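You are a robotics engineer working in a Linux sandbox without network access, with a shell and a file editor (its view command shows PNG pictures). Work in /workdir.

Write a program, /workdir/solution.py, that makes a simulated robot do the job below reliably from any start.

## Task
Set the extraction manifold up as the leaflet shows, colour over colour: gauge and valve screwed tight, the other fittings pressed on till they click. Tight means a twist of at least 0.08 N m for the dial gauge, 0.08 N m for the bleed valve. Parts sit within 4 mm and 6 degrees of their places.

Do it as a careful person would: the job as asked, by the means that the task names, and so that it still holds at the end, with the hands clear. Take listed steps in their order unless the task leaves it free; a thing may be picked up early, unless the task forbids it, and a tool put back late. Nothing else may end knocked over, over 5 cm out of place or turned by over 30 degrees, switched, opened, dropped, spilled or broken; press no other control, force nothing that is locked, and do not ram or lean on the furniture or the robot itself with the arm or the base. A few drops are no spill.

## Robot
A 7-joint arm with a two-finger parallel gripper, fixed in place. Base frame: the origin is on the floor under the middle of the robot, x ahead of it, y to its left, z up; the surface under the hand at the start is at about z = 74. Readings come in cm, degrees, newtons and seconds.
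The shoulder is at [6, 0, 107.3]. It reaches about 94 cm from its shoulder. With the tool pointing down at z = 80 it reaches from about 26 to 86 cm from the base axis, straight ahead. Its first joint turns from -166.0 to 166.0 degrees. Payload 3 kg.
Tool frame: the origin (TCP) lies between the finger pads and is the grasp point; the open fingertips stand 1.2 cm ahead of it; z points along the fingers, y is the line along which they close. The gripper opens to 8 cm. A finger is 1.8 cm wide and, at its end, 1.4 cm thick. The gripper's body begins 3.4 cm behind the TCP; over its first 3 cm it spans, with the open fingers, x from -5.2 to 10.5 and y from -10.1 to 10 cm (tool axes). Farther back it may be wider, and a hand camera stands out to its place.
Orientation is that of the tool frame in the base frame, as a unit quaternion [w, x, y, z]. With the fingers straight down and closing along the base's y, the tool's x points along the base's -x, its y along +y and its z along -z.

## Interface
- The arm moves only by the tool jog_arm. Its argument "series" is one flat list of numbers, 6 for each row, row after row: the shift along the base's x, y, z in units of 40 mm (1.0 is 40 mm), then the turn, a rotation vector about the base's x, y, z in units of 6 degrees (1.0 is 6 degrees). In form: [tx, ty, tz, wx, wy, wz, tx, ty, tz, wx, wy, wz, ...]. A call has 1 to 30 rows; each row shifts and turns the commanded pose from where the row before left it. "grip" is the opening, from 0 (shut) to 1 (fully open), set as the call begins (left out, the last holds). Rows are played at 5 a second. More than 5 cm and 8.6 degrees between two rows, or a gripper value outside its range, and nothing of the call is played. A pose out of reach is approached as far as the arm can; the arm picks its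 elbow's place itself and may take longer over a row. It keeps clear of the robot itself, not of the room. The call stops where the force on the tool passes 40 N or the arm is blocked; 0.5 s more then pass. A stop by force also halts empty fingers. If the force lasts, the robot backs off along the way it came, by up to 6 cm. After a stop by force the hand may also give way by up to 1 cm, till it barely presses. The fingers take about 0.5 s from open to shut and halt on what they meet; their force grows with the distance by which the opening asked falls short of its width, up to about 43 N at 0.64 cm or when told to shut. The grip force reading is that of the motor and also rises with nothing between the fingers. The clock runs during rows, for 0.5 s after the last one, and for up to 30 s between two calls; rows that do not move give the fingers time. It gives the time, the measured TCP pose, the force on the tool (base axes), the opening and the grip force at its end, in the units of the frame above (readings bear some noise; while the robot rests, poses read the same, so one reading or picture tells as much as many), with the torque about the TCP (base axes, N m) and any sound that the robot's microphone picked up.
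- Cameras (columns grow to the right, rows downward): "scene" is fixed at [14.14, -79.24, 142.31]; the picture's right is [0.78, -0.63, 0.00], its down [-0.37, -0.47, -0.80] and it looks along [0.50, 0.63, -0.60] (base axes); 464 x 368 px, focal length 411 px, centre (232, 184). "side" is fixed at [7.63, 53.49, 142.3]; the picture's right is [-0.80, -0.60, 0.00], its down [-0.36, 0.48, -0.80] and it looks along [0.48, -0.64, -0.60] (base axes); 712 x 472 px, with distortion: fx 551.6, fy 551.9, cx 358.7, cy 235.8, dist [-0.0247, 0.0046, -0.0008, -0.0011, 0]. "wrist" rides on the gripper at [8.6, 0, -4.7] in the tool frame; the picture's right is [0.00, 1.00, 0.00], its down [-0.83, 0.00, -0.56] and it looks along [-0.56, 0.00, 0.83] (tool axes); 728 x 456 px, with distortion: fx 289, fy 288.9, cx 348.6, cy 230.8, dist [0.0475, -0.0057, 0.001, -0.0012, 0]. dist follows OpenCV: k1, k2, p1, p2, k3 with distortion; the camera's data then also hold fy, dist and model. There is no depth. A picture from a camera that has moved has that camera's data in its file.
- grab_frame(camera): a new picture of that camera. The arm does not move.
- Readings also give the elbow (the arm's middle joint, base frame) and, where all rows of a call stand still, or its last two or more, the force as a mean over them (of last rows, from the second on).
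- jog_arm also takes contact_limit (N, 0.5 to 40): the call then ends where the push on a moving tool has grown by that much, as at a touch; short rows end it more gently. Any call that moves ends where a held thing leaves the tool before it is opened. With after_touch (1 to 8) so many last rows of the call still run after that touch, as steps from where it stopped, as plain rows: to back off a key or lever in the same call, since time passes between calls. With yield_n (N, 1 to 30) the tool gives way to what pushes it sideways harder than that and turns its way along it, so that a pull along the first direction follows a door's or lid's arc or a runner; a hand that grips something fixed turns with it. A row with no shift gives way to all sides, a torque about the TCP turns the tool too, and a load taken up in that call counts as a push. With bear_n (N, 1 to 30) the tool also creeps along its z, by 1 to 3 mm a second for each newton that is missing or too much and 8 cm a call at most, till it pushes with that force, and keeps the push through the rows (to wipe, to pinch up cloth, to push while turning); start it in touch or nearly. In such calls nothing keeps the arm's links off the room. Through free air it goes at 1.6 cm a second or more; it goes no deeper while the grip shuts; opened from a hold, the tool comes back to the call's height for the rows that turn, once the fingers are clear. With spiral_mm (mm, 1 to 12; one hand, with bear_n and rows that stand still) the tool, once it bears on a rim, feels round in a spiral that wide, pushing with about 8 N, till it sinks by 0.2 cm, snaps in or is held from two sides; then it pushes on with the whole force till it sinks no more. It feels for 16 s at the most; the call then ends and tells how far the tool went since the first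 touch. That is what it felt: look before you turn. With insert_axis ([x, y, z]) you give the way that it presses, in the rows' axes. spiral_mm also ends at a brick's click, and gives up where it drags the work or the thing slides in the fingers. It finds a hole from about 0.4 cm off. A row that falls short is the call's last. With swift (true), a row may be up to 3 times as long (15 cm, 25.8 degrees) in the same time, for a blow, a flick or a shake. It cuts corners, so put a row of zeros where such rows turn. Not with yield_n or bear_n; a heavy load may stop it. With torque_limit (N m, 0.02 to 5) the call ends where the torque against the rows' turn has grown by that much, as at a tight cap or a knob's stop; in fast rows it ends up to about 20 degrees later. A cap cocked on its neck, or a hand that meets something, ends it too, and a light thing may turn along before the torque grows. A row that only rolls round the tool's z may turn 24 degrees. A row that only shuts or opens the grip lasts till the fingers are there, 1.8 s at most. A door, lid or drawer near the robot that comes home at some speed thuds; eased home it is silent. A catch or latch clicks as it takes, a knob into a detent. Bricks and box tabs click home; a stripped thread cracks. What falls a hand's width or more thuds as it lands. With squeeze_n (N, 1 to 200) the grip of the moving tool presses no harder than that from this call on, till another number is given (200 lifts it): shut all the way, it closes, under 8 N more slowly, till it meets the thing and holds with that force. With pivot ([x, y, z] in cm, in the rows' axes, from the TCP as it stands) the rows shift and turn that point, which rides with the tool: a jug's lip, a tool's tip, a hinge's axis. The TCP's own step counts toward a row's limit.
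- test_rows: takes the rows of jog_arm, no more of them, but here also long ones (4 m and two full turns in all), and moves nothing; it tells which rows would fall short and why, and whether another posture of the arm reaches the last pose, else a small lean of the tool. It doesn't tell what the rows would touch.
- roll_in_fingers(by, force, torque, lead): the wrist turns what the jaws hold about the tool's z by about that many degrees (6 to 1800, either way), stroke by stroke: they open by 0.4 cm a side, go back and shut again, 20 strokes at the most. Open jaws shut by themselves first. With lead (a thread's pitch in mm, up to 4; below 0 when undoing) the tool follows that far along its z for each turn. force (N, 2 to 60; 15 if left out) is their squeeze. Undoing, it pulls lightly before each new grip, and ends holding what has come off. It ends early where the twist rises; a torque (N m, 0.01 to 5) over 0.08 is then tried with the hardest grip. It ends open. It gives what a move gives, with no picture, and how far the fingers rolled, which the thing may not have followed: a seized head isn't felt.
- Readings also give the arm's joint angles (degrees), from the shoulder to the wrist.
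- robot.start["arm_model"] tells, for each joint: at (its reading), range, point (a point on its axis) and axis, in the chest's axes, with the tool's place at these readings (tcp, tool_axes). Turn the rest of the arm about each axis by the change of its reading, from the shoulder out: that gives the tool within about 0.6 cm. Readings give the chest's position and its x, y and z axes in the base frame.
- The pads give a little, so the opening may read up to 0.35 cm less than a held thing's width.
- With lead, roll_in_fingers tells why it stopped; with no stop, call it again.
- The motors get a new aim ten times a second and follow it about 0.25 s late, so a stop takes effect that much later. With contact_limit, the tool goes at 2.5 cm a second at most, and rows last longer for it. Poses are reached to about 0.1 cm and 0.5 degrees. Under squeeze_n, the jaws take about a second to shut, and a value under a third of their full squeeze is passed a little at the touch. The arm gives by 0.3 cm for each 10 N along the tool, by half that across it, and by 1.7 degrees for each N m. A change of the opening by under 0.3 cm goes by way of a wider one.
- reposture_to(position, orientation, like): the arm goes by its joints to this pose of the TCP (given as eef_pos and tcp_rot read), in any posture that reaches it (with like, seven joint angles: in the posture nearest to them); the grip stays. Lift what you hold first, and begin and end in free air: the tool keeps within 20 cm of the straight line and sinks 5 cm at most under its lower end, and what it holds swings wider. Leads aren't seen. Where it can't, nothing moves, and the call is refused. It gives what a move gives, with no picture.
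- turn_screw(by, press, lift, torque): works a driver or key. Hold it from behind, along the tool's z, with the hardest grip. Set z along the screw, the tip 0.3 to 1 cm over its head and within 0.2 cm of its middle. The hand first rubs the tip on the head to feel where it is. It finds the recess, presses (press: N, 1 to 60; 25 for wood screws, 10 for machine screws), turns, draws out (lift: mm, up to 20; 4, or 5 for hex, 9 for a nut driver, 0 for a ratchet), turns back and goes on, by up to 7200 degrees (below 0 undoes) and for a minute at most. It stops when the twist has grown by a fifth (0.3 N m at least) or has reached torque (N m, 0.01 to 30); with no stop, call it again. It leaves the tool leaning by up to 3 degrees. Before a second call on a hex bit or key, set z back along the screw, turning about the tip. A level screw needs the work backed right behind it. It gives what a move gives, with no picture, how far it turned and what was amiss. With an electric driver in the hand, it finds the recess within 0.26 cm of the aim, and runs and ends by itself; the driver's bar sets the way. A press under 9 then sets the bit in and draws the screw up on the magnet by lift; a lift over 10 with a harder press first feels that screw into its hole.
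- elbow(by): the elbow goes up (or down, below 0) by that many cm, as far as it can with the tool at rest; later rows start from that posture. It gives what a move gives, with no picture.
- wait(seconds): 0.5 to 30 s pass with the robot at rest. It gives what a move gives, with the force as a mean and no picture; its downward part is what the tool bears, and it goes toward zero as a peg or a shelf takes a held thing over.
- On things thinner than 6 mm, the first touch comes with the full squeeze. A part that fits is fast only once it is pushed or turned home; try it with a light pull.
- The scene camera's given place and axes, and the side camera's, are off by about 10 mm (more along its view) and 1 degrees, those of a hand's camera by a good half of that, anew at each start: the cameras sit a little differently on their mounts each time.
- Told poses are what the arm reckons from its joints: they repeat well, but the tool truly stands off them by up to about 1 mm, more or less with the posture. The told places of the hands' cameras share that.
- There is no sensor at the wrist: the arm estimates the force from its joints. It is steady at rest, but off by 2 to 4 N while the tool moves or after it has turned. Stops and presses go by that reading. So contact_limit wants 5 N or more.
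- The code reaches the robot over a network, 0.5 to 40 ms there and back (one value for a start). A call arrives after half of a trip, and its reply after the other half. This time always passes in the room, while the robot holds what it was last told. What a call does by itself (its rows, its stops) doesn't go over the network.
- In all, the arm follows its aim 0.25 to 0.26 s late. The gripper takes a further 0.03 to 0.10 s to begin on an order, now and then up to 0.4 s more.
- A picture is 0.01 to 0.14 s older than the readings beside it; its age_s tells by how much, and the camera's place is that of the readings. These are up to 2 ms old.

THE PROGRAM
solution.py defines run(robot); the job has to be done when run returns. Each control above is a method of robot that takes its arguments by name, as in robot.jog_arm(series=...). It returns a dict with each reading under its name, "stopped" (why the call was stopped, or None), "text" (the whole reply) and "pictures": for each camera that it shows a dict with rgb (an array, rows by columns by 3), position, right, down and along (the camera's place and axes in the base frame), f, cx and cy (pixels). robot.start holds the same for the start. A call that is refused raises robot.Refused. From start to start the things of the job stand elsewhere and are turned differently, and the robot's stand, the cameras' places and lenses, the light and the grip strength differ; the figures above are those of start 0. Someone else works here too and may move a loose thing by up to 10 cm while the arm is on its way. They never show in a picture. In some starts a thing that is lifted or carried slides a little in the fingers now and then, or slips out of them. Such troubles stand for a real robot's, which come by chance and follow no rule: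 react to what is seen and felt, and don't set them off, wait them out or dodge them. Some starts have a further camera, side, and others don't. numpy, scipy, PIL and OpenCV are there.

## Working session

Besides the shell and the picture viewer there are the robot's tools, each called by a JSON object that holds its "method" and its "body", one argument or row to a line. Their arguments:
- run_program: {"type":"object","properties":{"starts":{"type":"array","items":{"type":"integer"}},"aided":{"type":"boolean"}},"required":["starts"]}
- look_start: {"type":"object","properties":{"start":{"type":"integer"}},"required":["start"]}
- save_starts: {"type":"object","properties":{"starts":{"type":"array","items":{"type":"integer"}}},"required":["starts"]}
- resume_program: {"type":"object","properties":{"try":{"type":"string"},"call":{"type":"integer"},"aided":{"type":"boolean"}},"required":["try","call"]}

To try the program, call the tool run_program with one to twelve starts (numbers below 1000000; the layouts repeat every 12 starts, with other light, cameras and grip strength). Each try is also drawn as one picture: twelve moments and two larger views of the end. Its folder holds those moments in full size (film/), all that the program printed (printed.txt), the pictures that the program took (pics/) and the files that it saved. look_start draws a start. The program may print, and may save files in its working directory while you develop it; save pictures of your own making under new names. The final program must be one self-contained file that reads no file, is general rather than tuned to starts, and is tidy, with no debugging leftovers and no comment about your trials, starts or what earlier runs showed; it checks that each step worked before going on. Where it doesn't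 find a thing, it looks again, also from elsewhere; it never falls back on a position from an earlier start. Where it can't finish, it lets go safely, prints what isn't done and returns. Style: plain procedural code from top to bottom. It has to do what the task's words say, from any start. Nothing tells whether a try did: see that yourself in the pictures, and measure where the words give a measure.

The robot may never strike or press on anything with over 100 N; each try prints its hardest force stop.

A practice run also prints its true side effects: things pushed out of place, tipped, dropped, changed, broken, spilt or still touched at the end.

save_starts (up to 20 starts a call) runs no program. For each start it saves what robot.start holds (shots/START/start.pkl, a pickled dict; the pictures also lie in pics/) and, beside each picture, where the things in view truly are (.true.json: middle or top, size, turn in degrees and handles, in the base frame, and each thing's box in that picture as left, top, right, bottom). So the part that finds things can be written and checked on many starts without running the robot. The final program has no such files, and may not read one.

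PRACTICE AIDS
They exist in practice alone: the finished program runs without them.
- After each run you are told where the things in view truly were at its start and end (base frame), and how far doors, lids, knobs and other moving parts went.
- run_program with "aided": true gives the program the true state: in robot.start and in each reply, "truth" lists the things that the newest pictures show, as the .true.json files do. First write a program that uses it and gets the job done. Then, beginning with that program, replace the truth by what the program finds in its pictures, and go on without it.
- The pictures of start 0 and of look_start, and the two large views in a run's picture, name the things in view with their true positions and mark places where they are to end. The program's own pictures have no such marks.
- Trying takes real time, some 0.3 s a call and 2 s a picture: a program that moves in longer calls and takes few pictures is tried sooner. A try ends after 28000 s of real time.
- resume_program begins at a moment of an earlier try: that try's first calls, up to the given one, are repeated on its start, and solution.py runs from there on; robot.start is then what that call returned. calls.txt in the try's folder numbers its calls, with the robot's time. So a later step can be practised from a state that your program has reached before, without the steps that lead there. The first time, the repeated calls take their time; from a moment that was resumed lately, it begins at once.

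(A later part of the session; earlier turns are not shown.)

```bash
cd /workdir && cat src/a_head.py src/f_arm.py
```

```text
"""Sets up the extraction manifold as its leaflet shows.

Lengths are in cm and angles in degrees. Every thing is described by a few boxes and
upright cylinders, whose outlines are fitted to the pictures of the wrist camera.
"""
from itertools import chain, product
from types import SimpleNamespace as Record

import cv2
import numpy as np
from scipy.linalg import block_diag
from scipy.ndimage import distance_transform_edt
from scipy.optimize import linear_sum_assignment
from scipy.spatial.transform import Rotation

# ---------------------------------------------------------------- moving the arm

SHOULDER = np.array([6.0, 0.0, 107.3])
ELBOW_UP = [0, -35, 0, 150, 0, 65, 0]
REST = [[0.0] * 6]
arm = Record(robot=None, pose=None, aim=None, opening=8.0, joints=None, told="",
             held=None, hold=None, width=0.0, firm=True, source=None)
world = Record(things=[], level=74.0)


class Trouble(Exception):
    """A step did not go as it should."""


def note(reply):
    w, x, y, z = reply["tcp_rot"]
    arm.pose = pose(reply["eef_pos"], Rotation.from_quat([x, y, z, w]).as_matrix())
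    arm.opening, arm.joints = reply["grip_width"], reply["joint angles"]
    arm.told += reply.get("text", "")
    if arm.held:
        arm.held.pose = arm.pose @ arm.hold
    return reply


def rows_between(a, b, pace):
    shift = b[:3, 3] - a[:3, 3]
    twist = Rotation.from_matrix(b[:3, :3] @ a[:3, :3].T).as_rotvec(degrees=True)
    n = int(max(1, np.ceil(np.linalg.norm(shift) / pace), np.ceil(np.linalg.norm(twist) / 7)))
    return [[*shift / 4 / n, *twist / 6 / n]] * n


def move(*targets, pace=4.0, **options):
    """Moves the tool through the poses, pace cm a row. Tells whether a contact limit ended the move."""
    rows = sum((rows_between(a, b, pace) + REST for a, b in zip((arm.aim,) + targets, targets)), [])
    stopped = None
    while rows and not stopped:
        stopped = note(arm.robot.jog_arm(series=np.ravel(rows[:30]).tolist(), **options))["stopped"]
        rows = rows[30:]
    lag = difference(targets[-1], arm.pose)
    if stopped or np.linalg.norm(lag[:3]) > 1:
        arm.aim = arm.pose
    else:
        arm.aim = targets[-1] @ step_pose(lag * (0 if "contact_limit" in options else 0.3))
    if arm.held and arm.opening < 0.5:  # the search for it begins below the hand and where it came from
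        part, arm.held = arm.held, None
        part.near, (part.base, part.pose) = np.r_[part.pose[:2, 3], world.level], arm.source
        raise Trouble(f"the {part.name} slipped out of the fingers")
    if stopped and "contact_limit" not in options:
        raise Trouble(f"the arm was {stopped}")
    return bool(stopped)


def set_fingers(opening, squeeze=200):
    note(arm.robot.jog_arm(series=REST[0] * 2, grip=opening / 8, squeeze_n=squeeze))


def hand_pose(point, yaw=0, lean=0):
    """A tool pose in a thing's frame. At yaw 0 the camera is at the thing's front and the fingers close
    along its length; lean lowers the camera's side."""
    return pose(point, turn("z", 90 + yaw) @ turn("y", -lean) @ DOWN)


def heading(tool):
    """The hand's turn about the vertical; 0 with its camera toward the robot."""
    turned = np.arctan2(-tool[0, 1], tool[1, 1]) - np.arctan2(tool[1, 3], tool[0, 3])
    return wrap(np.degrees(turned) - 45) + 45


def wrist_of(tool):
    """The point where the axes of the wrist meet."""
    inward = np.cross((-tool[1, 3], tool[0, 3], 0), tool[:3, 2])
    return tool[:3, 3] - 20.7 * tool[:3, 2] + 8.8 * inward / np.linalg.norm(inward)


def overreach(tool):
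    """By how much the wrist would be too far from the shoulder."""
    return np.linalg.norm(wrist_of(tool) - SHOULDER) - 70.8


def within_reach(tool):
    """The pose, drawn toward the robot as far as need be."""
    while overreach(tool) > 0 and np.hypot(*tool[:2, 3]) > 40:
        tool = pose(np.r_[-0.5 * tool[:2, 3] / np.hypot(*tool[:2, 3]), 0]) @ tool
    return tool


def block(x, y, z, step):
    axes = [np.linspace(low, high, int(np.ceil((high - low) / step)) + 1) for low, high in (x, y, z)]
    return np.stack(np.meshgrid(*axes), -1).reshape(-1, 3)


HAND = np.vstack([block((-5.2, 3.4), (-10.1, 10.1), (-11, -3.4), 1.1), block((3.4, 10.6), (-3, 3), (-11, -3.4), 1.1),
                  block((-7, 7), (-7, 7), (-27, -11), 3.5)])


def finger_points(opening):
    half = opening / 2
    finger = np.vstack([block((-0.9, 0.9), (half, half + 1.4), (0, 1.2), 0.45),
                        block((-1, 1), (half, half + 1.7), (-1, -0.4), 0.5),
                        block((-1.1, 1.1), (half + 0.3, half + 2.6), (-3.4, -1.6), 0.6)])
    return np.vstack([finger, finger * (1, -1, 1)])


def gap(points, things):
    """The smallest distance from the points to one of the things."""
    least = 30
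    for thing in things:
        p, s = apply(inverse(thing.pose), points)[:, None], thing.solids
        size = np.max(np.hypot(abs(s[:, 1]) + s[:, 5], abs(s[:, 2]) + s[:, 6]) + s[:, 4])
        p = p[np.linalg.norm(p[:, 0], axis=1) < size + least]
        if len(p):
            dx, dy = abs(p[..., 0] - s[:, 1]), abs(p[..., 1] - s[:, 2])
            side = np.where(s[:, 0] == 1, np.hypot(dx, dy) - s[:, 5], np.maximum(dx - s[:, 5], dy - s[:, 6]))
            least = min(least, np.maximum(side, np.maximum(s[:, 3] - p[..., 2], p[..., 2] - s[:, 4])).min())
    return least


def others(*left_out):
    return [thing for thing in world.things if thing.pose is not None and all(thing is not x for x in left_out)]


def clearance(points, part):
    """The smallest distance from the points to the bench or to anything on it but the part."""
    return min(points[:, 2].min() - world.level, gap(points, others(part)))


def room_at(tool, opening, part):
    """How much room there is to spare with the tool at this pose: below 0 it is too tight or too far."""
    if not -130 < heading(tool) < 215:
        return -20
    reach = -max(overreach(tool), overreach(raised(tool, 9)))
    if reach < -0.5:
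        return 3 * reach
    return min(3 * reach, clearance(apply(tool, HAND), part) - 0.8, clearance(wrist_of(tool)[None], part) - 8,
               clearance(apply(tool, finger_points(opening)), part))


def aloft(tool):
    """The pose at the height where the hand and what it holds pass over everything on the bench."""
    points = np.vstack([HAND, finger_points(8)])
    if arm.held:
        points = np.vstack([points, *corners_of(make_thing("load", arm.held.solids, arm.hold))])
    tops = [corners_of(thing)[..., 2].max() for thing in others(arm.held) if thing.name != "leaflet"]
    top = max(tops + [world.level + 11.5])
    return raised(tool, top + 2.5 - apply(tool, points)[:, 2].min())


def above_all(tool):
    return raised(tool, max(0, aloft(tool)[2, 3] - tool[2, 3]))


def approach(target, **options):
    if move(target, pace=2.5, contact_limit=15, **options):
        raise Trouble("the hand met something on its way")


def travel(target, **options):
    """Goes to the target over the top of everything. A new opening of the fingers waits till they are up."""
    height = max(aloft(arm.aim)[2, 3], aloft(target)[2, 3])
    start, end = (within_reach(raised(m, max(0, height - m[2, 3]))) for m in (arm.aim, target))
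    if np.linalg.norm(start[:2, 3] - end[:2, 3]) < 1 and np.linalg.norm(difference(arm.aim, target)[3:]) < 8:
        approach(target, **options)
        return
    swing = heading(end) - heading(start)
    halfway = pose((start[:3, 3] + end[:3, 3]) / 2, turn("z", swing / 2) @ start[:3, :3])
    if options and start[2, 3] > arm.aim[2, 3] + 0.1:
        move(start)
    move(*[start] * int(start[2, 3] > arm.aim[2, 3] + 0.3), *[halfway] * int(abs(swing) > 130), end, **options)
    if not close(arm.aim, end, 1, 5):  # a row that falls short ends the call
        approach(end)
    if np.linalg.norm(end[:3, 3] - target[:3, 3]) > 0.05:
        approach(target)


def untwist():
    """The arm picks its own posture, and where it is nearly straight the shoulder or the wrist may turn half round.
    Going on from there, it would meet the end of its range. So it goes back to a plain posture, elbow up."""
    if (abs(arm.joints[2]) > 65 or abs(arm.joints[4]) > 100) and arm.held is None:
        spot = raised(above_all(pose((42, 0, 105), DOWN)), 5)
        travel(spot)
        try:
            note(arm.robot.reposture_to(position=spot[:3, 3].tolist(), orientation=[0, 0, 1, 0], like=ELBOW_UP))
        except arm.robot.Refused:
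            note(arm.robot.elbow(by=30))
        arm.aim = arm.pose
```

```bash
cd /workdir && sed -n 1,330p src/h_job.py
```

```text
# ---------------------------------------------------------------- the steps of the leaflet

def add(name, solids, marks=(), base=None, slot=(0, 0, 0)):
    """marks: the paints by which a part is found if it goes astray; base, slot: where it stands at first."""
    thing = make_thing(name, solids, None, IN_SLOT if base else ON_BENCH)
    thing.marks, thing.base, thing.slot = marks, base, pose(slot)
    world.things.append(thing)
    return thing


def holds_at(point, width, yaws, leans=(0, 7, 14, 21), firm=True):
    """Grasps on an upright part that is so thick between the fingers, the plainest first.
    A grasp that is not firm serves only to take the part out of a tight spot."""
    return [Record(pose=hand_pose(point, yaw, lean), width=width, firm=firm) for lean in leans for yaw in yaws]


def edge_holds(x, y, z, width):
    """Grasps across the four edges of a plate, for a big part that has fallen on its side."""
    edges = [flat_pose(0, 0, z, way) @ pose((0, -out, 0), turn("x", 90))
             for way, out in ((0, y), (180, y), (90, x), (270, x))]
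    return [Record(pose=edge @ hand_pose((0, 0, 0), yaw), width=width, firm=False)
            for edge in edges for yaw in (90, -90)]


def make_step(part, way, holder, seat, depth, grasps, play, neck=None, ends=None, squeeze=200):
    """seat: the part's place in its holder's frame; depth: how far it goes in on the way there.
    play: by how much the fingers open wider than the part, to take it and to let it go.
    neck: how far from its tip a small part is taken when it lies.
    ends, for a round part: the ways that the hand may be turned on the holder."""
    return Record(part=part, way=way, holder=holder, seat=pose(seat), depth=depth, grasps=grasps, play=play,
                  neck=neck, ends=ends, squeeze=squeeze, point=grasps[0].pose[:3, 3], big=part.big,
                  lever=part.name.endswith("stopcock"), home=None, misses=[], stuck=False)


def leaflet_steps():
    """Lists the things on the bench, and what is to be done with them in the leaflet's order."""
    lid, rack, gasket = add("lid", LID, ["green"]), add("rack", RACK, ["green"]), add("gasket", GASKET, ["black"])
    tank, tray, stand, leaflet = add("tank", TANK), add("tray", TRAY), add("stand", STAND), add("leaflet", LEAFLET)
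    leaflet.lean = pose(rot=turn("x", -LEAFLET_LEAN))
    leaflet.slack = slack_about(leaflet.lean, (1, 1, 0.2, 1, 0.2, 4))
    any_way, outward, across, along = (0, 90, -90, 45, -45), (0, 20, -20, 40, -40), (90, -90), (0, 180)

    grasps = holds_at((0, 1.35, 8.7), 0.99, across, (0,))
    for width, yaws in (4.35, along), (0.99, across):
        grasps += holds_at((0, 1.35, 8.7), width, yaws, (0, -15, -30, -45, 25), False)
    grasps += holds_at((0, 1.35, 8.7), 4.35, along, (-70,), False) + holds_at((0, 1.35, 8.7), 4.35, (0,), (-90,), False)
    grasps += edge_holds(7.5, 3.1, 2.3, 4.65)
    steps = [make_step(rack, lower, tank, (0, 0, 1.0), 10.4, grasps, (2.4, 1.4))]
    for colour, x in zip(("red", "green", "blue", "yellow"), (-6.6, -2.2, 2.2, 6.6)):
        part = add(f"{colour} tube", tube(colour), [colour], stand, (x, 2.4, 0.6))
        steps.append(make_step(part, drop_in, rack, (ROW_X[colour], ROW_Y, 0.35), 4.3,
                               holds_at((0, 0, 8.2), 1.56, outward), (1.25, 0.35), 7.9, (0,), squeeze=20))
    grasps = [grasp for x in (2.5, 1.0, -0.5) for grasp in holds_at((x, -5.0, 1.8), 1.21, across, (0,))]
    for x, y, yaws in (0, 5, across), (0, -5, across), (10.25, 0, along), (-10.25, 0, along):
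        grasps += holds_at((x, y, 1.8), 1.21, yaws, (0, -25), False)
    steps.append(make_step(gasket, hook_over, tank, (0, 0, 10.8), 0.6, grasps, (2.2, 1.2)))
    grasps = holds_at((-0.15, 0.98, 5.35), 0.99, across, (0,))
    grasps += holds_at((-1.1, 1.0, 5.35), 3.15, along, (0, -15, -30, 15), False) + edge_holds(9.7, 4.4, 3.2, 2.4)
    steps.append(make_step(lid, hook_in, gasket, (0, 0, -1.6), 2.65, grasps, (0.7, 0.6)))
    gauge = add("gauge", GAUGE, ["black", "white"], tray, (-7.8, 2.7, 1.2))
    steps.append(make_step(gauge, screw, lid, (-7.2, 2.8, 3.8), 0.8, holds_at((0, 0, 3.1), 4.05, any_way, (0,)),
                           (1.45, 1.45), 2.9, outward, squeeze=30))
    valve = add("valve", VALVE, ["brass"], tray, (0, 2.7, 1.2))
    steps.append(make_step(valve, screw, lid, (3.4, 2.8, 3.8), 0.8, holds_at((0, 0, 3.5), 2.31, any_way, (0,)),
                           (1.3, 1.3), 2.9, outward, squeeze=30))
    nipple = add("nipple", NIPPLE, ["brass"], tray, (4.4, 2.7, 1.2))
    nipple.slack = (0.04, 0.04, 0.03, 0.3, 0.3, 1)
    steps.append(make_step(nipple, press, lid, (8.4, 2.8, 3.9), 0.7, holds_at((0, 0, 2.9), 1.34, any_way),
                           (1.45, 0.85), 2.6, any_way))
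    for name, y, x in (("left stopper", -2.7, -8.0), ("right stopper", 2.7, 8.0)):
        steps.append(make_step(add(name, STOPPER, ["black"], tray, (8.8, y, 1.3)), press, lid, (x, ROW_Y, 3.9), 0.7,
                               holds_at((0, 0, 2.15), 1.12, any_way), (1.7, 0.8), 2.05, any_way))
    for colour, x in zip(COLOURS, (-8.8, -4.4, 0, 4.4)):
        part = add(f"{colour} stopcock", stopcock(colour), [colour], tray, (x, -2.7, 1.3))
        part.slack = (0.3, 0.3, 0.05, 1, 1, 1)
        grasps = holds_at((0, -0.42, 3.0), 2.25, across) + holds_at((0, -0.42, 3.3), 2.25, across, (0,))
        grasps += holds_at((0, 0, 3.6), 1.13, along, (0, 7))
        steps.append(make_step(part, press, lid, (ROW_X[colour], ROW_Y, 3.9), 0.7, grasps, (1.25, 0.43), 2.9))
    for colour, x in zip(COLOURS, (-6.6, -2.2, 2.2, 6.6)):
        part = add(f"{colour} cartridge", cartridge(colour), [colour], stand, (x, -2.4, 0.6))
        steps.append(make_step(part, press, lid, (ROW_X[colour], ROW_Y, 7.2), 0.7, holds_at((0, 0, 5.6), 1.45, outward),
                               (1.85, 1.55), 5.2, across))
    return steps


# ---------------------------------------------------------------- choosing a grasp

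ALL_ROUND = sorted(range(-165, 181, 15), key=abs)
LEANS = (-40, -35, -25, -15, 0, 15, 22)


def upright(thing, point):
    """The thing's pose, set upright about one of its points."""
    return flat_pose(*apply(thing.pose, point), yaw_of(thing.pose)) @ pose(np.negative(point))


def stands(step):
    return step.big or tilt_of(step.part.pose) < 30


def rest_of(step):
    """The part's pose where it rests. A slight tilt is the picture's own error."""
    slight = tilt_of(step.part.pose) < (4 if step.part.astray else 8)
    return upright(step.part, step.point) if slight else step.part.pose


def seat_of(step, spin=0):
    return spun(upright(step.holder, step.seat[:3, 3]) @ step.seat, spin)


def slant(grasp):
    """The angle between the fingers and the part's axis."""
    return 180 - tilt_of(grasp)


def slanted(grasp):
    return slant(grasp) > 27


def sidelong(step, grasp):
    """Tells whether the grasp is one for a big part that lies on its side."""
    return step.big and slant(grasp) > 50


def askew(step, grasp):
    """Tells whether the part must be taken anew before it is made fast: a screw is turned about the fingers'
    axis, and a lever points the right way only if the fingers have squared it."""
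    if step.lever:
        return slanted(grasp) or min(abs(grasp[:2, 1])) > 0.1
    return step.way is screw and slant(grasp) > 3


def shortfall(step, grasp):
    """How far above its seat a tube is let go: the hand has no room to go deeper."""
    return 0 if step.way is not drop_in else 2.2 if slanted(grasp) else 0.45


def best_spin(step, grasp, width):
    """The turn of the part in its seat that leaves the hand enough room, or else the most, and that room."""
    yaw = np.degrees(np.arctan2(-grasp[1, 1], -grasp[0, 1]))
    ends = ALL_ROUND if slanted(grasp) and not step.big else step.ends
    spins = [end - yaw for end in ends] if ends else [0]
    tools = [raised(seat_of(step, spin) @ grasp, shortfall(step, grasp)) for spin in spins]
    rooms = [min(0.3, room_at(tool, width + step.play[1], step.part)) for tool in tools]
    best = int(np.argmax(rooms - 0.1 * np.linspace(0, 1, len(rooms))))
    return spins[best], rooms[best]


def reaching_down(step, point, yaw, lean):
    """A tool pose at a point of a fallen part, whose fingers close level: across the part at yaw 0."""
    along = step.part.pose[:3, 0 if tilt_of(step.part.pose) > 160 else 2]
    rot = turn("z", np.degrees(np.arctan2(along[1], along[0])) + yaw) @ turn("y", -lean) @ DOWN
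    return pose(apply(step.part.pose, point), rot)


def level_grasp(step, tool, width, firm):
    """The grasp at this tool pose, raised till the fingertips are clear of what the part lies on."""
    tips = apply(tool, finger_points(width + step.play[0]))
    spare = max(tool[2, 3], apply(step.part.pose, (0, 0, step.neck / 2))[2]) - 0.3 - tips[:, 2].min()
    lift = 0
    for _ in range(3):
        lift = min(spare, lift + max(0, 0.11 - clearance(tips + (0, 0, lift), step.part)))
    return Record(pose=inverse(step.part.pose) @ raised(tool, lift), width=width, firm=firm)


def neck_grasps(step):
    """Grasps across a fallen part's neck. Those that point most nearly along the part come first."""
    yaws = range(0, 360, 30 if tilt_of(step.part.pose) > 160 and not step.lever else 180)
    tools = [reaching_down(step, (*step.point[:2], step.neck), yaw, lean) for yaw in yaws for lean in LEANS]
    return sorted((level_grasp(step, tool, step.grasps[0].width, True) for tool in tools),
                  key=lambda grasp: slant(grasp.pose))


def makeshift_grasps(step):
    """Grasps anywhere on a fallen part and at any angle, good enough to lift it out of a tight spot."""
    skin, grasps = skin_of(step.part), []
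    for yaw, lean, share, aside in product(sorted(range(0, 360, 20), key=lambda yaw: -abs(np.cos(np.radians(yaw)))),
                                           (0, -30, 20), (0.6, 0.95, 0.3), (0, 0.55, -0.55)):
        tool = reaching_down(step, (0, 0, share * skin[:, 2].max()), yaw, lean) @ pose((aside, 0, 0))
        points = apply(inverse(tool) @ step.part.pose, skin)
        between = points[(abs(points[:, 0]) < 1.0) & (points[:, 2] < 1.2), 1]
        if len(between) and 0.9 < np.ptp(between) < 8 - step.play[0]:
            tool = tool @ pose((0, (between.min() + between.max()) / 2, 0))
            grasps.append(level_grasp(step, tool, np.ptp(between), False))
    return grasps


def merit_of(step, grasp):
    """The room that the grasp leaves where the part rests. A grasp that has missed before counts less."""
    tool = rest_of(step) @ grasp.pose
    room = room_at(tool, grasp.width + step.play[0], step.part)
    misses = sum(close(tool, miss, 0.6, 4) for miss in step.misses)
    if sidelong(step, grasp.pose):
        room = min(room, (52 - slant(tool)) / 10)
    return (min(0.3, room) if stands(step) else 3 * min(0.08, room)) - 0.5 * misses


def merit_at_end(step, grasp):
    """The room that the grasp leaves where it takes the part. A grasp that calls for a second one counts less."""
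    if sidelong(step, grasp.pose):
        return 0
    if not grasp.firm:
        room = room_at(step.home @ grasp.pose, grasp.width + step.play[1], step.part)
        return min(0.3, room) - (5 if close(step.home, step.part.pose, 1, 5) else 0.5)
    return max(-0.5, best_spin(step, grasp.pose, grasp.width)[1] if slant(grasp.pose) < 78 else -1)


def best_grasp(step):
    """The plainest grasp that leaves enough room at both ends of the way, or else the one that leaves most."""
    best, most, roomiest = None, -np.inf, -np.inf
    for rank, grasp in enumerate(step.grasps if stands(step) else neck_grasps(step)):
        merit = merit_of(step, grasp)
        if merit - 0.015 * rank + 0.3 > most:
            total = merit - 0.015 * rank + merit_at_end(step, grasp)
            if total > most:
                best, most, roomiest = grasp, total, merit
    if stands(step) or roomiest > 0:
        return best
    return max([best] + makeshift_grasps(step), key=lambda grasp: merit_of(step, grasp))


# ---------------------------------------------------------------- picking a part up

HOVER = 4.5


def still_there(step, view, close_up):
    """Finds the part anew. Tells whether it is still where it was. Only a close picture shows that a part is
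    missing from its slot: from afar, steel is faint against the tray."""
    part, before = step.part, step.part.pose
    if step.big and not part.astray:
        return stays(part, view)
    if part.base:
        sort_by_colour(part.base, view, part.base.pose)
        if not seen(part.base, view):
            spotted(part.base, view)
    if (seen(part, view, None if part.base else ASTRAY, FAINT if part.base else 0.3)
            or part.astray and fills_outline(part, view, part.pose)):
        if step.lever and stands(step):
            twist = difference(part.pose, lever_pose(part, view, ALL_ROUND))[5]
            part.pose = spun(part.pose, twist * (abs(twist) > 8))
    elif part.base and not stays(part.base, view):
        return False
    elif close_up:
        find_stray(part)
        return False
    return close(before, part.pose, 0.8, 8)


def short_of(step, grasp, distance):
    """The tool pose so far short of the grasp: along the part's axis, or above a small part that lies,
    or along the fingers for a big one."""
    rest = rest_of(step)
    if sidelong(step, grasp.pose):
        return rest @ grasp.pose @ pose((0, 0, -distance))
    return pose(distance * rest[:3, 2] if stands(step) else (0, 0, distance)) @ rest @ grasp.pose


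def hover_over(step):
    """Brings the open fingers just above the part, and returns the grasp to take it with."""
    part = step.part
    for _ in range(5):
        grasp = best_grasp(step)
        grip = (grasp.width + step.play[0]) / 8
        if ((part.astray or still_there(step, look_down_from(rest_of(step) @ grasp.pose, grip=grip), False))
                and still_there(step, look_from(short_of(step, grasp, HOVER), grip=grip), True)):
            return grasp if stands(step) else best_grasp(step)
    raise Trouble(f"the {part.name} does not stay in one place")


def pick(step, grasp):
    part, target, clear = step.part, rest_of(step) @ grasp.pose, short_of(step, grasp, 3)
    step.misses.append(target)
    travel(short_of(step, grasp, HOVER - 1))
    touched = move(target, pace=0.35, contact_limit=10)
    if touched and arm.pose[2, 3] > target[2, 3] + 0.2 or not close(arm.pose, target, 0.35, 2):
        raise Trouble(f"the fingers did not get round the {part.name}")
    if arm.pose[2, 3] > target[2, 3] + 0.12:  # a finger rests on something, and would drop as it shuts
        move(raised(arm.pose, 0.03))
    lag = step_pose(difference(target, arm.pose) * (1, 0, 1, 0, 1, 0))
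    set_fingers(0, step.squeeze)
    width = arm.opening
    if not (grasp.width - 0.25 if grasp.firm else 0.5) < width < grasp.width + 0.25:
        set_fingers(grasp.width + step.play[0])
        if not step.big and width < 0.5:
            find_stray(part)
        raise Trouble(f"the fingers closed to {width} cm, which is not the {part.name}")
    step.misses.pop()
    arm.held, arm.width, arm.hold, arm.source = part, width, inverse(grasp.pose @ lag), (part.base, part.pose)
    arm.firm, part.base, part.astray = grasp.firm, None, part.astray and slanted(grasp.pose)
    if "snap" in arm.told:
        raise Trouble(f"the {part.name} clicked home as the fingers took it")
    move(clear, pace=1.5)
    check_hold(step, look())


def check_hold(step, view):
    """Measures how the part sits in the fingers: it may have slid, swivelled or twisted between them.
    On a small part, slight changes are the picture's own error."""
    part, tool = arm.held, tool_of(view)
    if step.lever and not slanted(inverse(arm.hold)):
        guesses = part.pose, lever_pose(part, view, ALL_ROUND[:7], (0, 0.4, 0.8, 1.2))
        slack = slack_about(pose((0, 0.42, -2.2)), (0.06, 0.1, 0.3, 3, 1, 20))  # it can rock on the end of its plug
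        fits = [fitted(part, view, guess, slack) for guess in guesses]
        turned = fits[int(fits[1][1] > fits[0][1] + 0.1)][0]
        if abs(difference(part.pose, turned)[5]) > 4.7:
            part.pose, arm.hold, arm.width = turned, inverse(tool) @ turned, arm.opening
    square = pose(rot=turn("y", np.degrees(np.arctan2(-arm.hold[0, 2], -arm.hold[2, 2]))))
    hold = inverse(square) @ arm.hold
    slack = slack_about(hold, (0.3, 0.05, 0.2, 0.5, 4, 3) if step.big else (0.06, 0.1, 0.4, 0.05, 2, 1))
    where, support = fitted(part, view, part.pose, slack)
    if support < 0.55:
        for slide in 0.5, 1.0, -0.5:
            other, better = fitted(part, view, part.pose @ pose((0, 0, -slide)), slack)
            if better > max(support + 0.2, 0.6):
                where, support = other, better
    if support > BORNE_OUT:
        change = difference(np.eye(4), inverse(tool @ square) @ where @ inverse(hold))
        if not step.big:
            change[abs(change) < (0.2, np.inf, 0.17, np.inf, 3, np.inf)] = 0
        arm.hold = square @ step_pose(change) @ hold
        part.pose = tool @ arm.hold


# ---------------------------------------------------------------- bringing it to its place

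def landmark_of(step):
    """What shows best where the seat is. The tank is of glass, but the rack fits closely in it."""
    return next((rider for rider in riders(step.holder) if rider.name == "rack"), step.holder)
```

```bash
cd /workdir && sed -n 330,640p src/h_job.py
```

```text
def bring(step):
    """Holds the part just above its seat, and returns the seat as a close picture shows it.
    A big part hides its seat, which was looked at before it was picked up."""
    arrived = np.linalg.norm(arm.held.pose[:2, 3] - seat_of(step)[:2, 3]) < 1
    if not arrived:
        move(raised(arm.aim, 5), pace=2.5)
    for _ in range(4):
        aslant, spin = slanted(inverse(arm.hold)), best_spin(step, inverse(arm.hold), arm.width)[0]
        above = aloft(seat_of(step) @ hand_pose(step.point) if aslant else seat_of(step, spin) @ inverse(arm.hold))
        if not (arrived or step.big or stays(landmark_of(step), look_from(above))):
            continue
        view = look_from(raised(seat_of(step, spin) @ inverse(arm.hold), step.depth + 1.2))
        check_hold(step, view)
        if step.big or aslant or stays(landmark_of(step), view):
            return seat_of(step, spin)
        arrived = False
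    raise Trouble(f"the {step.holder.name} does not stay in one place")


def sink(step, seat, force, beyond):
    """Lowers the part toward its seat till it meets something. Returns how far above the seat it is then."""
    target = seat @ inverse(arm.hold)
    if not close(arm.aim, raised(target, step.depth + 0.4), 0.06, 0.5):
        travel(raised(target, step.depth + 0.4))
    move(raised(target, -beyond), pace=0.4 if step.depth > 2 else 0.2, contact_limit=force)
    return arm.held.pose[2, 3] - seat[2, 3]


def feel_in(step, seat, force, beyond):
    """Lowers the part into the opening. Where it meets the rim, it tries beside that point, chiefly in the
    direction in which a part can slide between the fingers."""
    axes = 0.25 * turn("z", yaw_of(seat @ inverse(arm.hold)))
    inside = 0.53 if step.way is screw else min(step.depth - 0.22, 0.75 + max(0, -beyond))
    shifts = [(0, 0), (1, 0), (-1, 0), (0, 0.8), (0, -0.8), (2, 0), (-2, 0), *np.multiply(CORNERS, (1, 0.8))]
    seats, heights = [pose(axes @ (x, y, 0)) @ seat for x, y in shifts], []
    for guess in seats:
        heights.append(sink(step, guess, force, beyond))
        if heights[-1] < inside or "snap" in arm.told:
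            return
    lowest = int(np.argmin(heights))
    if heights[lowest] > min(inside + 0.25, max(heights) - 0.15):
        raise Trouble(f"the {step.part.name} does not go into its place")
    sink(step, seats[lowest], force, beyond)


def let_go(step, base):
    part, arm.held = arm.held, None
    part.base = base
    set_fingers(arm.width + step.play[1])
    move(arm.aim @ pose((0, 0, -HOVER)) if sidelong(step, inverse(arm.hold)) else raised(arm.aim, HOVER), pace=1.5)


def lower(step, seat):
    """If an end of the rack meets the rim, the rack swivels in the fingers with little force.
    So a picture has to show that it is inside before it goes all the way down."""
    hold, height = arm.hold, sink(step, seat, 10, 0.7 - step.depth)
    check_hold(step, look())
    if height > step.depth - 0.45 or abs(difference(hold, arm.hold)[4]) > 1.8:
        raise Trouble("the rack has met the rim of the tank")
    move(raised(seat, -0.25) @ inverse(hold), pace=0.4, contact_limit=15)
    if arm.held.pose[2, 3] - seat[2, 3] > 0.75:
        raise Trouble("the rack does not go down into the tank")
    let_go(step, step.holder)


def tipped(seat, corner, outward, height, tilts):
    """The tool pose that holds the part tipped down toward its front right corner."""
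    tilt = pose(corner, turn("y", tilts[0]) @ turn("x", tilts[1])) @ pose(np.negative(corner))
    return seat @ pose((outward[0], -outward[1], height)) @ tilt @ inverse(arm.hold)


def hook_over(step, seat):
    """The gasket's lip has only 1 mm to spare round the tank, so it is hooked over one corner first,
    drawn up against the two walls there, and then laid flat."""
    corner = (10.6, -5.35, 0)
    travel(tipped(seat, corner, (0.4, 0.4), 1.2, (1.5, 3)))
    for outward, height, tilts in ((0.4, 0.15, (1.5, 3)), (-0.25, 0.15, (1.5, 3)), (-0.25, 0.25, (0, 0))):
        move(tipped(seat, corner, (outward, outward), height, tilts), pace=0.2, contact_limit=12)
    middle = arm.held.pose @ pose((0.12, -0.12, 0)) @ inverse(arm.hold)
    move(middle, raised(middle, -0.4), pace=0.1, contact_limit=8)
    if arm.held.pose[2, 3] - seat[2, 3] > 0.4:
        raise Trouble("the gasket does not go over the rim")
    let_go(step, step.holder)


def hook_in(step, seat):
    """The lid's legs have as little to spare inside the tank. One leg goes in and is drawn to the end wall,
    then the second; both are drawn to the front wall, and then the other two clear the back."""
    corner = (8.9, -3.65, 0)
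    travel(tipped(seat, corner, (-0.35, -0.35), 3.2, (3.5, 9)))
    for outward, tilts in (((-0.35, -0.35), (3.5, 9)), ((0.17, -0.35), (3.5, 9)), ((0.17, -0.35), (0, 9)),
                           ((0.05, 0.25), (0, 9)), ((0.05, 0.3), (0, 0))):
        move(tipped(seat, corner, outward, 1.7, tilts), pace=0.2, contact_limit=14)
    move(tipped(seat, corner, (0, 0.1), 1.0, (0, 0)), pace=0.2, contact_limit=14)
    move(tipped(seat, corner, (0, 0.1), -0.25, (0, 0)), pace=0.3, contact_limit=15)
    if arm.held.pose[2, 3] - seat[2, 3] > 0.4:
        raise Trouble("the lid does not go into the tank")
    let_go(step, step.holder)


def drop_in(step, seat):
    feel_in(step, seat, 13, -shortfall(step, inverse(arm.hold)))
    let_go(step, step.holder)


def press(step, seat):
    feel_in(step, seat, 14, 0.5)
    if "snap" not in arm.told:
        move(raised(arm.pose, -1.0), pace=0.15, contact_limit=25)
    if "snap" not in arm.told:
        raise Trouble(f"the {step.part.name} did not click")
    move(raised(arm.pose, 0.03))
    let_go(step, step.holder)


def screw(step, seat):
    feel_in(step, seat, 8, 0.0)
    part, arm.held = arm.held, None
    part.base, part.pose = step.holder, seat
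    for _ in range(4):
        if "rose to the torque" not in arm.told and arm.opening > 1:
            note(arm.robot.roll_in_fingers(by=1800, force=15, torque=0.12, lead=1.0))
    arm.aim = arm.pose
    move(raised(arm.aim, HOVER), pace=1.5)
    if "rose to the torque" not in arm.told:
        step.stuck = in_place(step, seat)
        raise Trouble(f"the {part.name} does not get tight")


# ---------------------------------------------------------------- taking a part anew

def set_in(step, seat):
    """Stands the part loosely in its place, from where it can be taken with a better grasp."""
    feel_in(step, seat, 7, -0.38 if step.lever else 0)
    let_go(step, None)
    step.part.pose, step.part.astray = raised(seat_of(step) if step.ends else seat, 0.2), True


def set_down(step, tool, base=None):
    travel(raised(tool, 3))
    move(tool, pace=0.4, contact_limit=8)
    let_go(step, base)


def misses_near(step, point):
    return sum(np.linalg.norm(point[:2] - miss[:2, 3]) < 10 for miss in step.misses)


def free_spot(step):
    """The tool pose that lays a small part on the freest spot of the bench, as flat as the hand allows and with
    its top away from the robot."""
    spots = block((44, 64), (-40, 24), (world.level + 2,) * 2, 4)
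    rooms = [min(17, gap(p[None], others(step.part))) - 4 * misses_near(step, p) for p in spots]
    spot = spots[np.argmax(rooms - np.hypot(spots[:, 0] - 50, spots[:, 1] + 8) / 30)]
    choices = []
    for yaw in range(0, 360, 30):
        for lean in range(-45, 46, 5):
            tool = pose(spot, turn("z", yaw) @ turn("y", -lean) @ DOWN)
            where = tool @ arm.hold
            ends = [apply(where, (x, y, z))[2] - radius * np.sin(np.radians(tilt_of(where)))
                    for _, x, y, z0, z1, radius, *_ in step.part.solids for z in (z0, z1)]
            touch = world.level - min(ends)
            hand = np.r_[apply(tool, HAND)[:, 2] - 0.85, apply(tool, finger_points(arm.width))[:, 2] - 0.1]
            lift = max(touch, world.level - hand.min())
            cost = abs(tilt_of(where) - 90) / 15 + lift - touch + abs(np.arctan2(where[1, 2], where[0, 2])) / 2
            choices.append((cost, raised(tool, lift)))
    tools = (tool for _, tool in sorted(choices, key=lambda choice: choice[0]))
    tool = next((tool for tool in tools if room_at(tool, arm.width + step.play[1], step.part) > 0), None)
    if tool is None:
        raise Trouble(f"there is no room to lay the {step.part.name} down")
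    return tool


def righting_spot(step):
    """The tool pose that sets a big part on one edge at a free spot, so nearly upright that it tips onto its feet."""
    grasp, (length, width) = inverse(arm.hold), step.part.solids[:, 5:7].max(0)
    axis = np.cross((0, 0, 1), grasp[:3, 2])
    tilted = step_pose(np.r_[0, 0, 0, (slant(grasp) - 47) * axis / np.linalg.norm(axis)])
    tilted = raised(tilted, -apply(tilted, skin_of(step.part))[:, 2].min())
    footprint = block((-length, length), (-width, width), (1, 1), 2)

    def merit(place):
        tool = place @ tilted @ grasp
        if abs(tool[:2, 2] @ tool[:2, 3]) > 0.4 * np.hypot(*tool[:2, 3]):  # the wrist leans best to the side
            return -np.inf
        room = room_at(tool, arm.width + step.play[1], step.part)
        awkward = abs(place[0, 3] - 56) / 20 + abs(wrap(yaw_of(place) + 120)) / 120 + 2 * misses_near(step, tool[:3, 3])
        return 5 * min(0.3, room) + min(5, gap(apply(place, footprint), others(step.part))) - awkward

    spots = block((44, 72), (-40, 24), (world.level,) * 2, 4)
    return max((flat_pose(*spot, yaw) for spot in spots for yaw in range(0, 360, 30)), key=merit) @ tilted @ grasp


def lay_down(step):
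    grasp = inverse(arm.hold)
    tool = righting_spot(step) if sidelong(step, grasp) else step.home @ grasp if step.big else free_spot(step)
    step.misses.append(tool)
    set_down(step, tool)
    step.misses.pop()
    find_stray(step.part)


# ---------------------------------------------------------------- the whole job

def in_place(step, seat):
    """Tells whether a picture shows the part in its seat."""
    part = step.part
    part.pose, part.astray = seat, False
    from_afar = step.big or slanted(inverse(arm.hold))
    view = look_from(raised(seat_of(step) @ hand_pose(step.point), 10)) if from_afar else look()
    slack = (0.3, 0.3, 0.3, 2, 2, 2) if step.big else (0.05, 0.05, 0.4, 1, 1, 3)
    shown = seen(part, view, slack, BORNE_OUT if step.big else FAINT)
    return (shown or step.way is drop_in and colour_share(part, view, seat) > 0.6) and close(seat, part.pose, 0.45, 5)


def sight_seat(step):
    """Looks at a big part's seat while the hand is still empty."""
    for _ in range(4):
        above = flat_pose(*step.holder.pose[:2, 3], world.level, yaw_of(step.holder.pose)) @ hand_pose((0, -5, 25), 90)
        if stays(landmark_of(step), look_down_from(above, grip=1)):
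            return
    raise Trouble(f"the {step.holder.name} does not stay in one place")


def attempt(step):
    """Takes the part to its place, or to where it can be grasped better. Tells whether the step is done."""
    if arm.held is None:
        if step.part.near is not None:
            find_stray(step.part)
        hides_seat = step.part.astray and np.linalg.norm(step.part.pose[:2, 3] - step.holder.pose[:2, 3]) < 18
        if step.big and not hides_seat:
            sight_seat(step)
        grasp, seat, where = hover_over(step), seat_of(step), step.part.pose
        if step.big and close(seat, where, 0.25, 1.2):
            return True
        if step.way is drop_in and close(spun(seat, yaw_of(inverse(seat) @ where)), where, 0.4, 5):
            return True
        pick(step, grasp)
    grasp = inverse(arm.hold)
    if not arm.firm or slant(grasp) > 78 or slant(grasp) > 60 and best_spin(step, grasp, arm.width)[1] < 0:
        lay_down(step)
        return False
    seat = bring(step)
    if step.lever:  # it cannot be turned any more once it has clicked
        check_hold(step, look_from(raised(seat, step.depth + 0.4) @ inverse(arm.hold)))
    if askew(step, inverse(arm.hold)):
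        set_in(step, seat)
        return False
    step.way(step, seat)
    if not in_place(step, seat):
        raise Trouble(f"the {step.part.name} is not seen in its place")
    return True


def mount(step):
    part, failures, step.home = step.part, 0, step.part.pose
    for _ in range(12):
        arm.told, done = "", False
        try:
            done = attempt(step)
        except Trouble as trouble:
            print(f"Trouble: {trouble}.")
            failures = failures + 1 if arm.held else 0
            if failures >= (2 if step.big else 3):  # it may not sit in the fingers as it seems to
                failures, arm.firm = 0, False
        if not done and ("snap" in arm.told or "rose to the torque" in arm.told):  # pulling would lift the lid
            if arm.held:
                let_go(step, step.holder)
            part.pose, done = seat_of(step), True
        if done:
            part.base, part.astray = step.holder, False
            return
        if step.stuck:
            break
        if part.base is step.holder:
            part.base, part.astray = None, True
    raise Trouble(f"the {part.name} could not be put in its place")


def withdraw(step, rest):
    """Puts back what the hand still holds, and takes the hand clear of everything."""
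    try:
        if arm.held:
            set_down(step, arm.source[1] @ inverse(arm.hold), arm.source[0])
        travel(above_all(rest))
    except (Trouble, arm.robot.Refused) as trouble:
        print(f"The hand may not be clear: {trouble}.")


def run(robot):
    arm.robot = robot
    note(robot.start)
    rest = arm.aim = arm.pose
    steps, done = leaflet_steps(), 0
    try:
        survey(world.things[0])
        for step in steps:
            mount(step)
            done += 1
    except (Trouble, robot.Refused) as trouble:
        print(f"Stopped: {trouble}. Not done: {', '.join(step.part.name for step in steps[done:])}.")
    withdraw(steps[min(done, len(steps) - 1)], rest)
```

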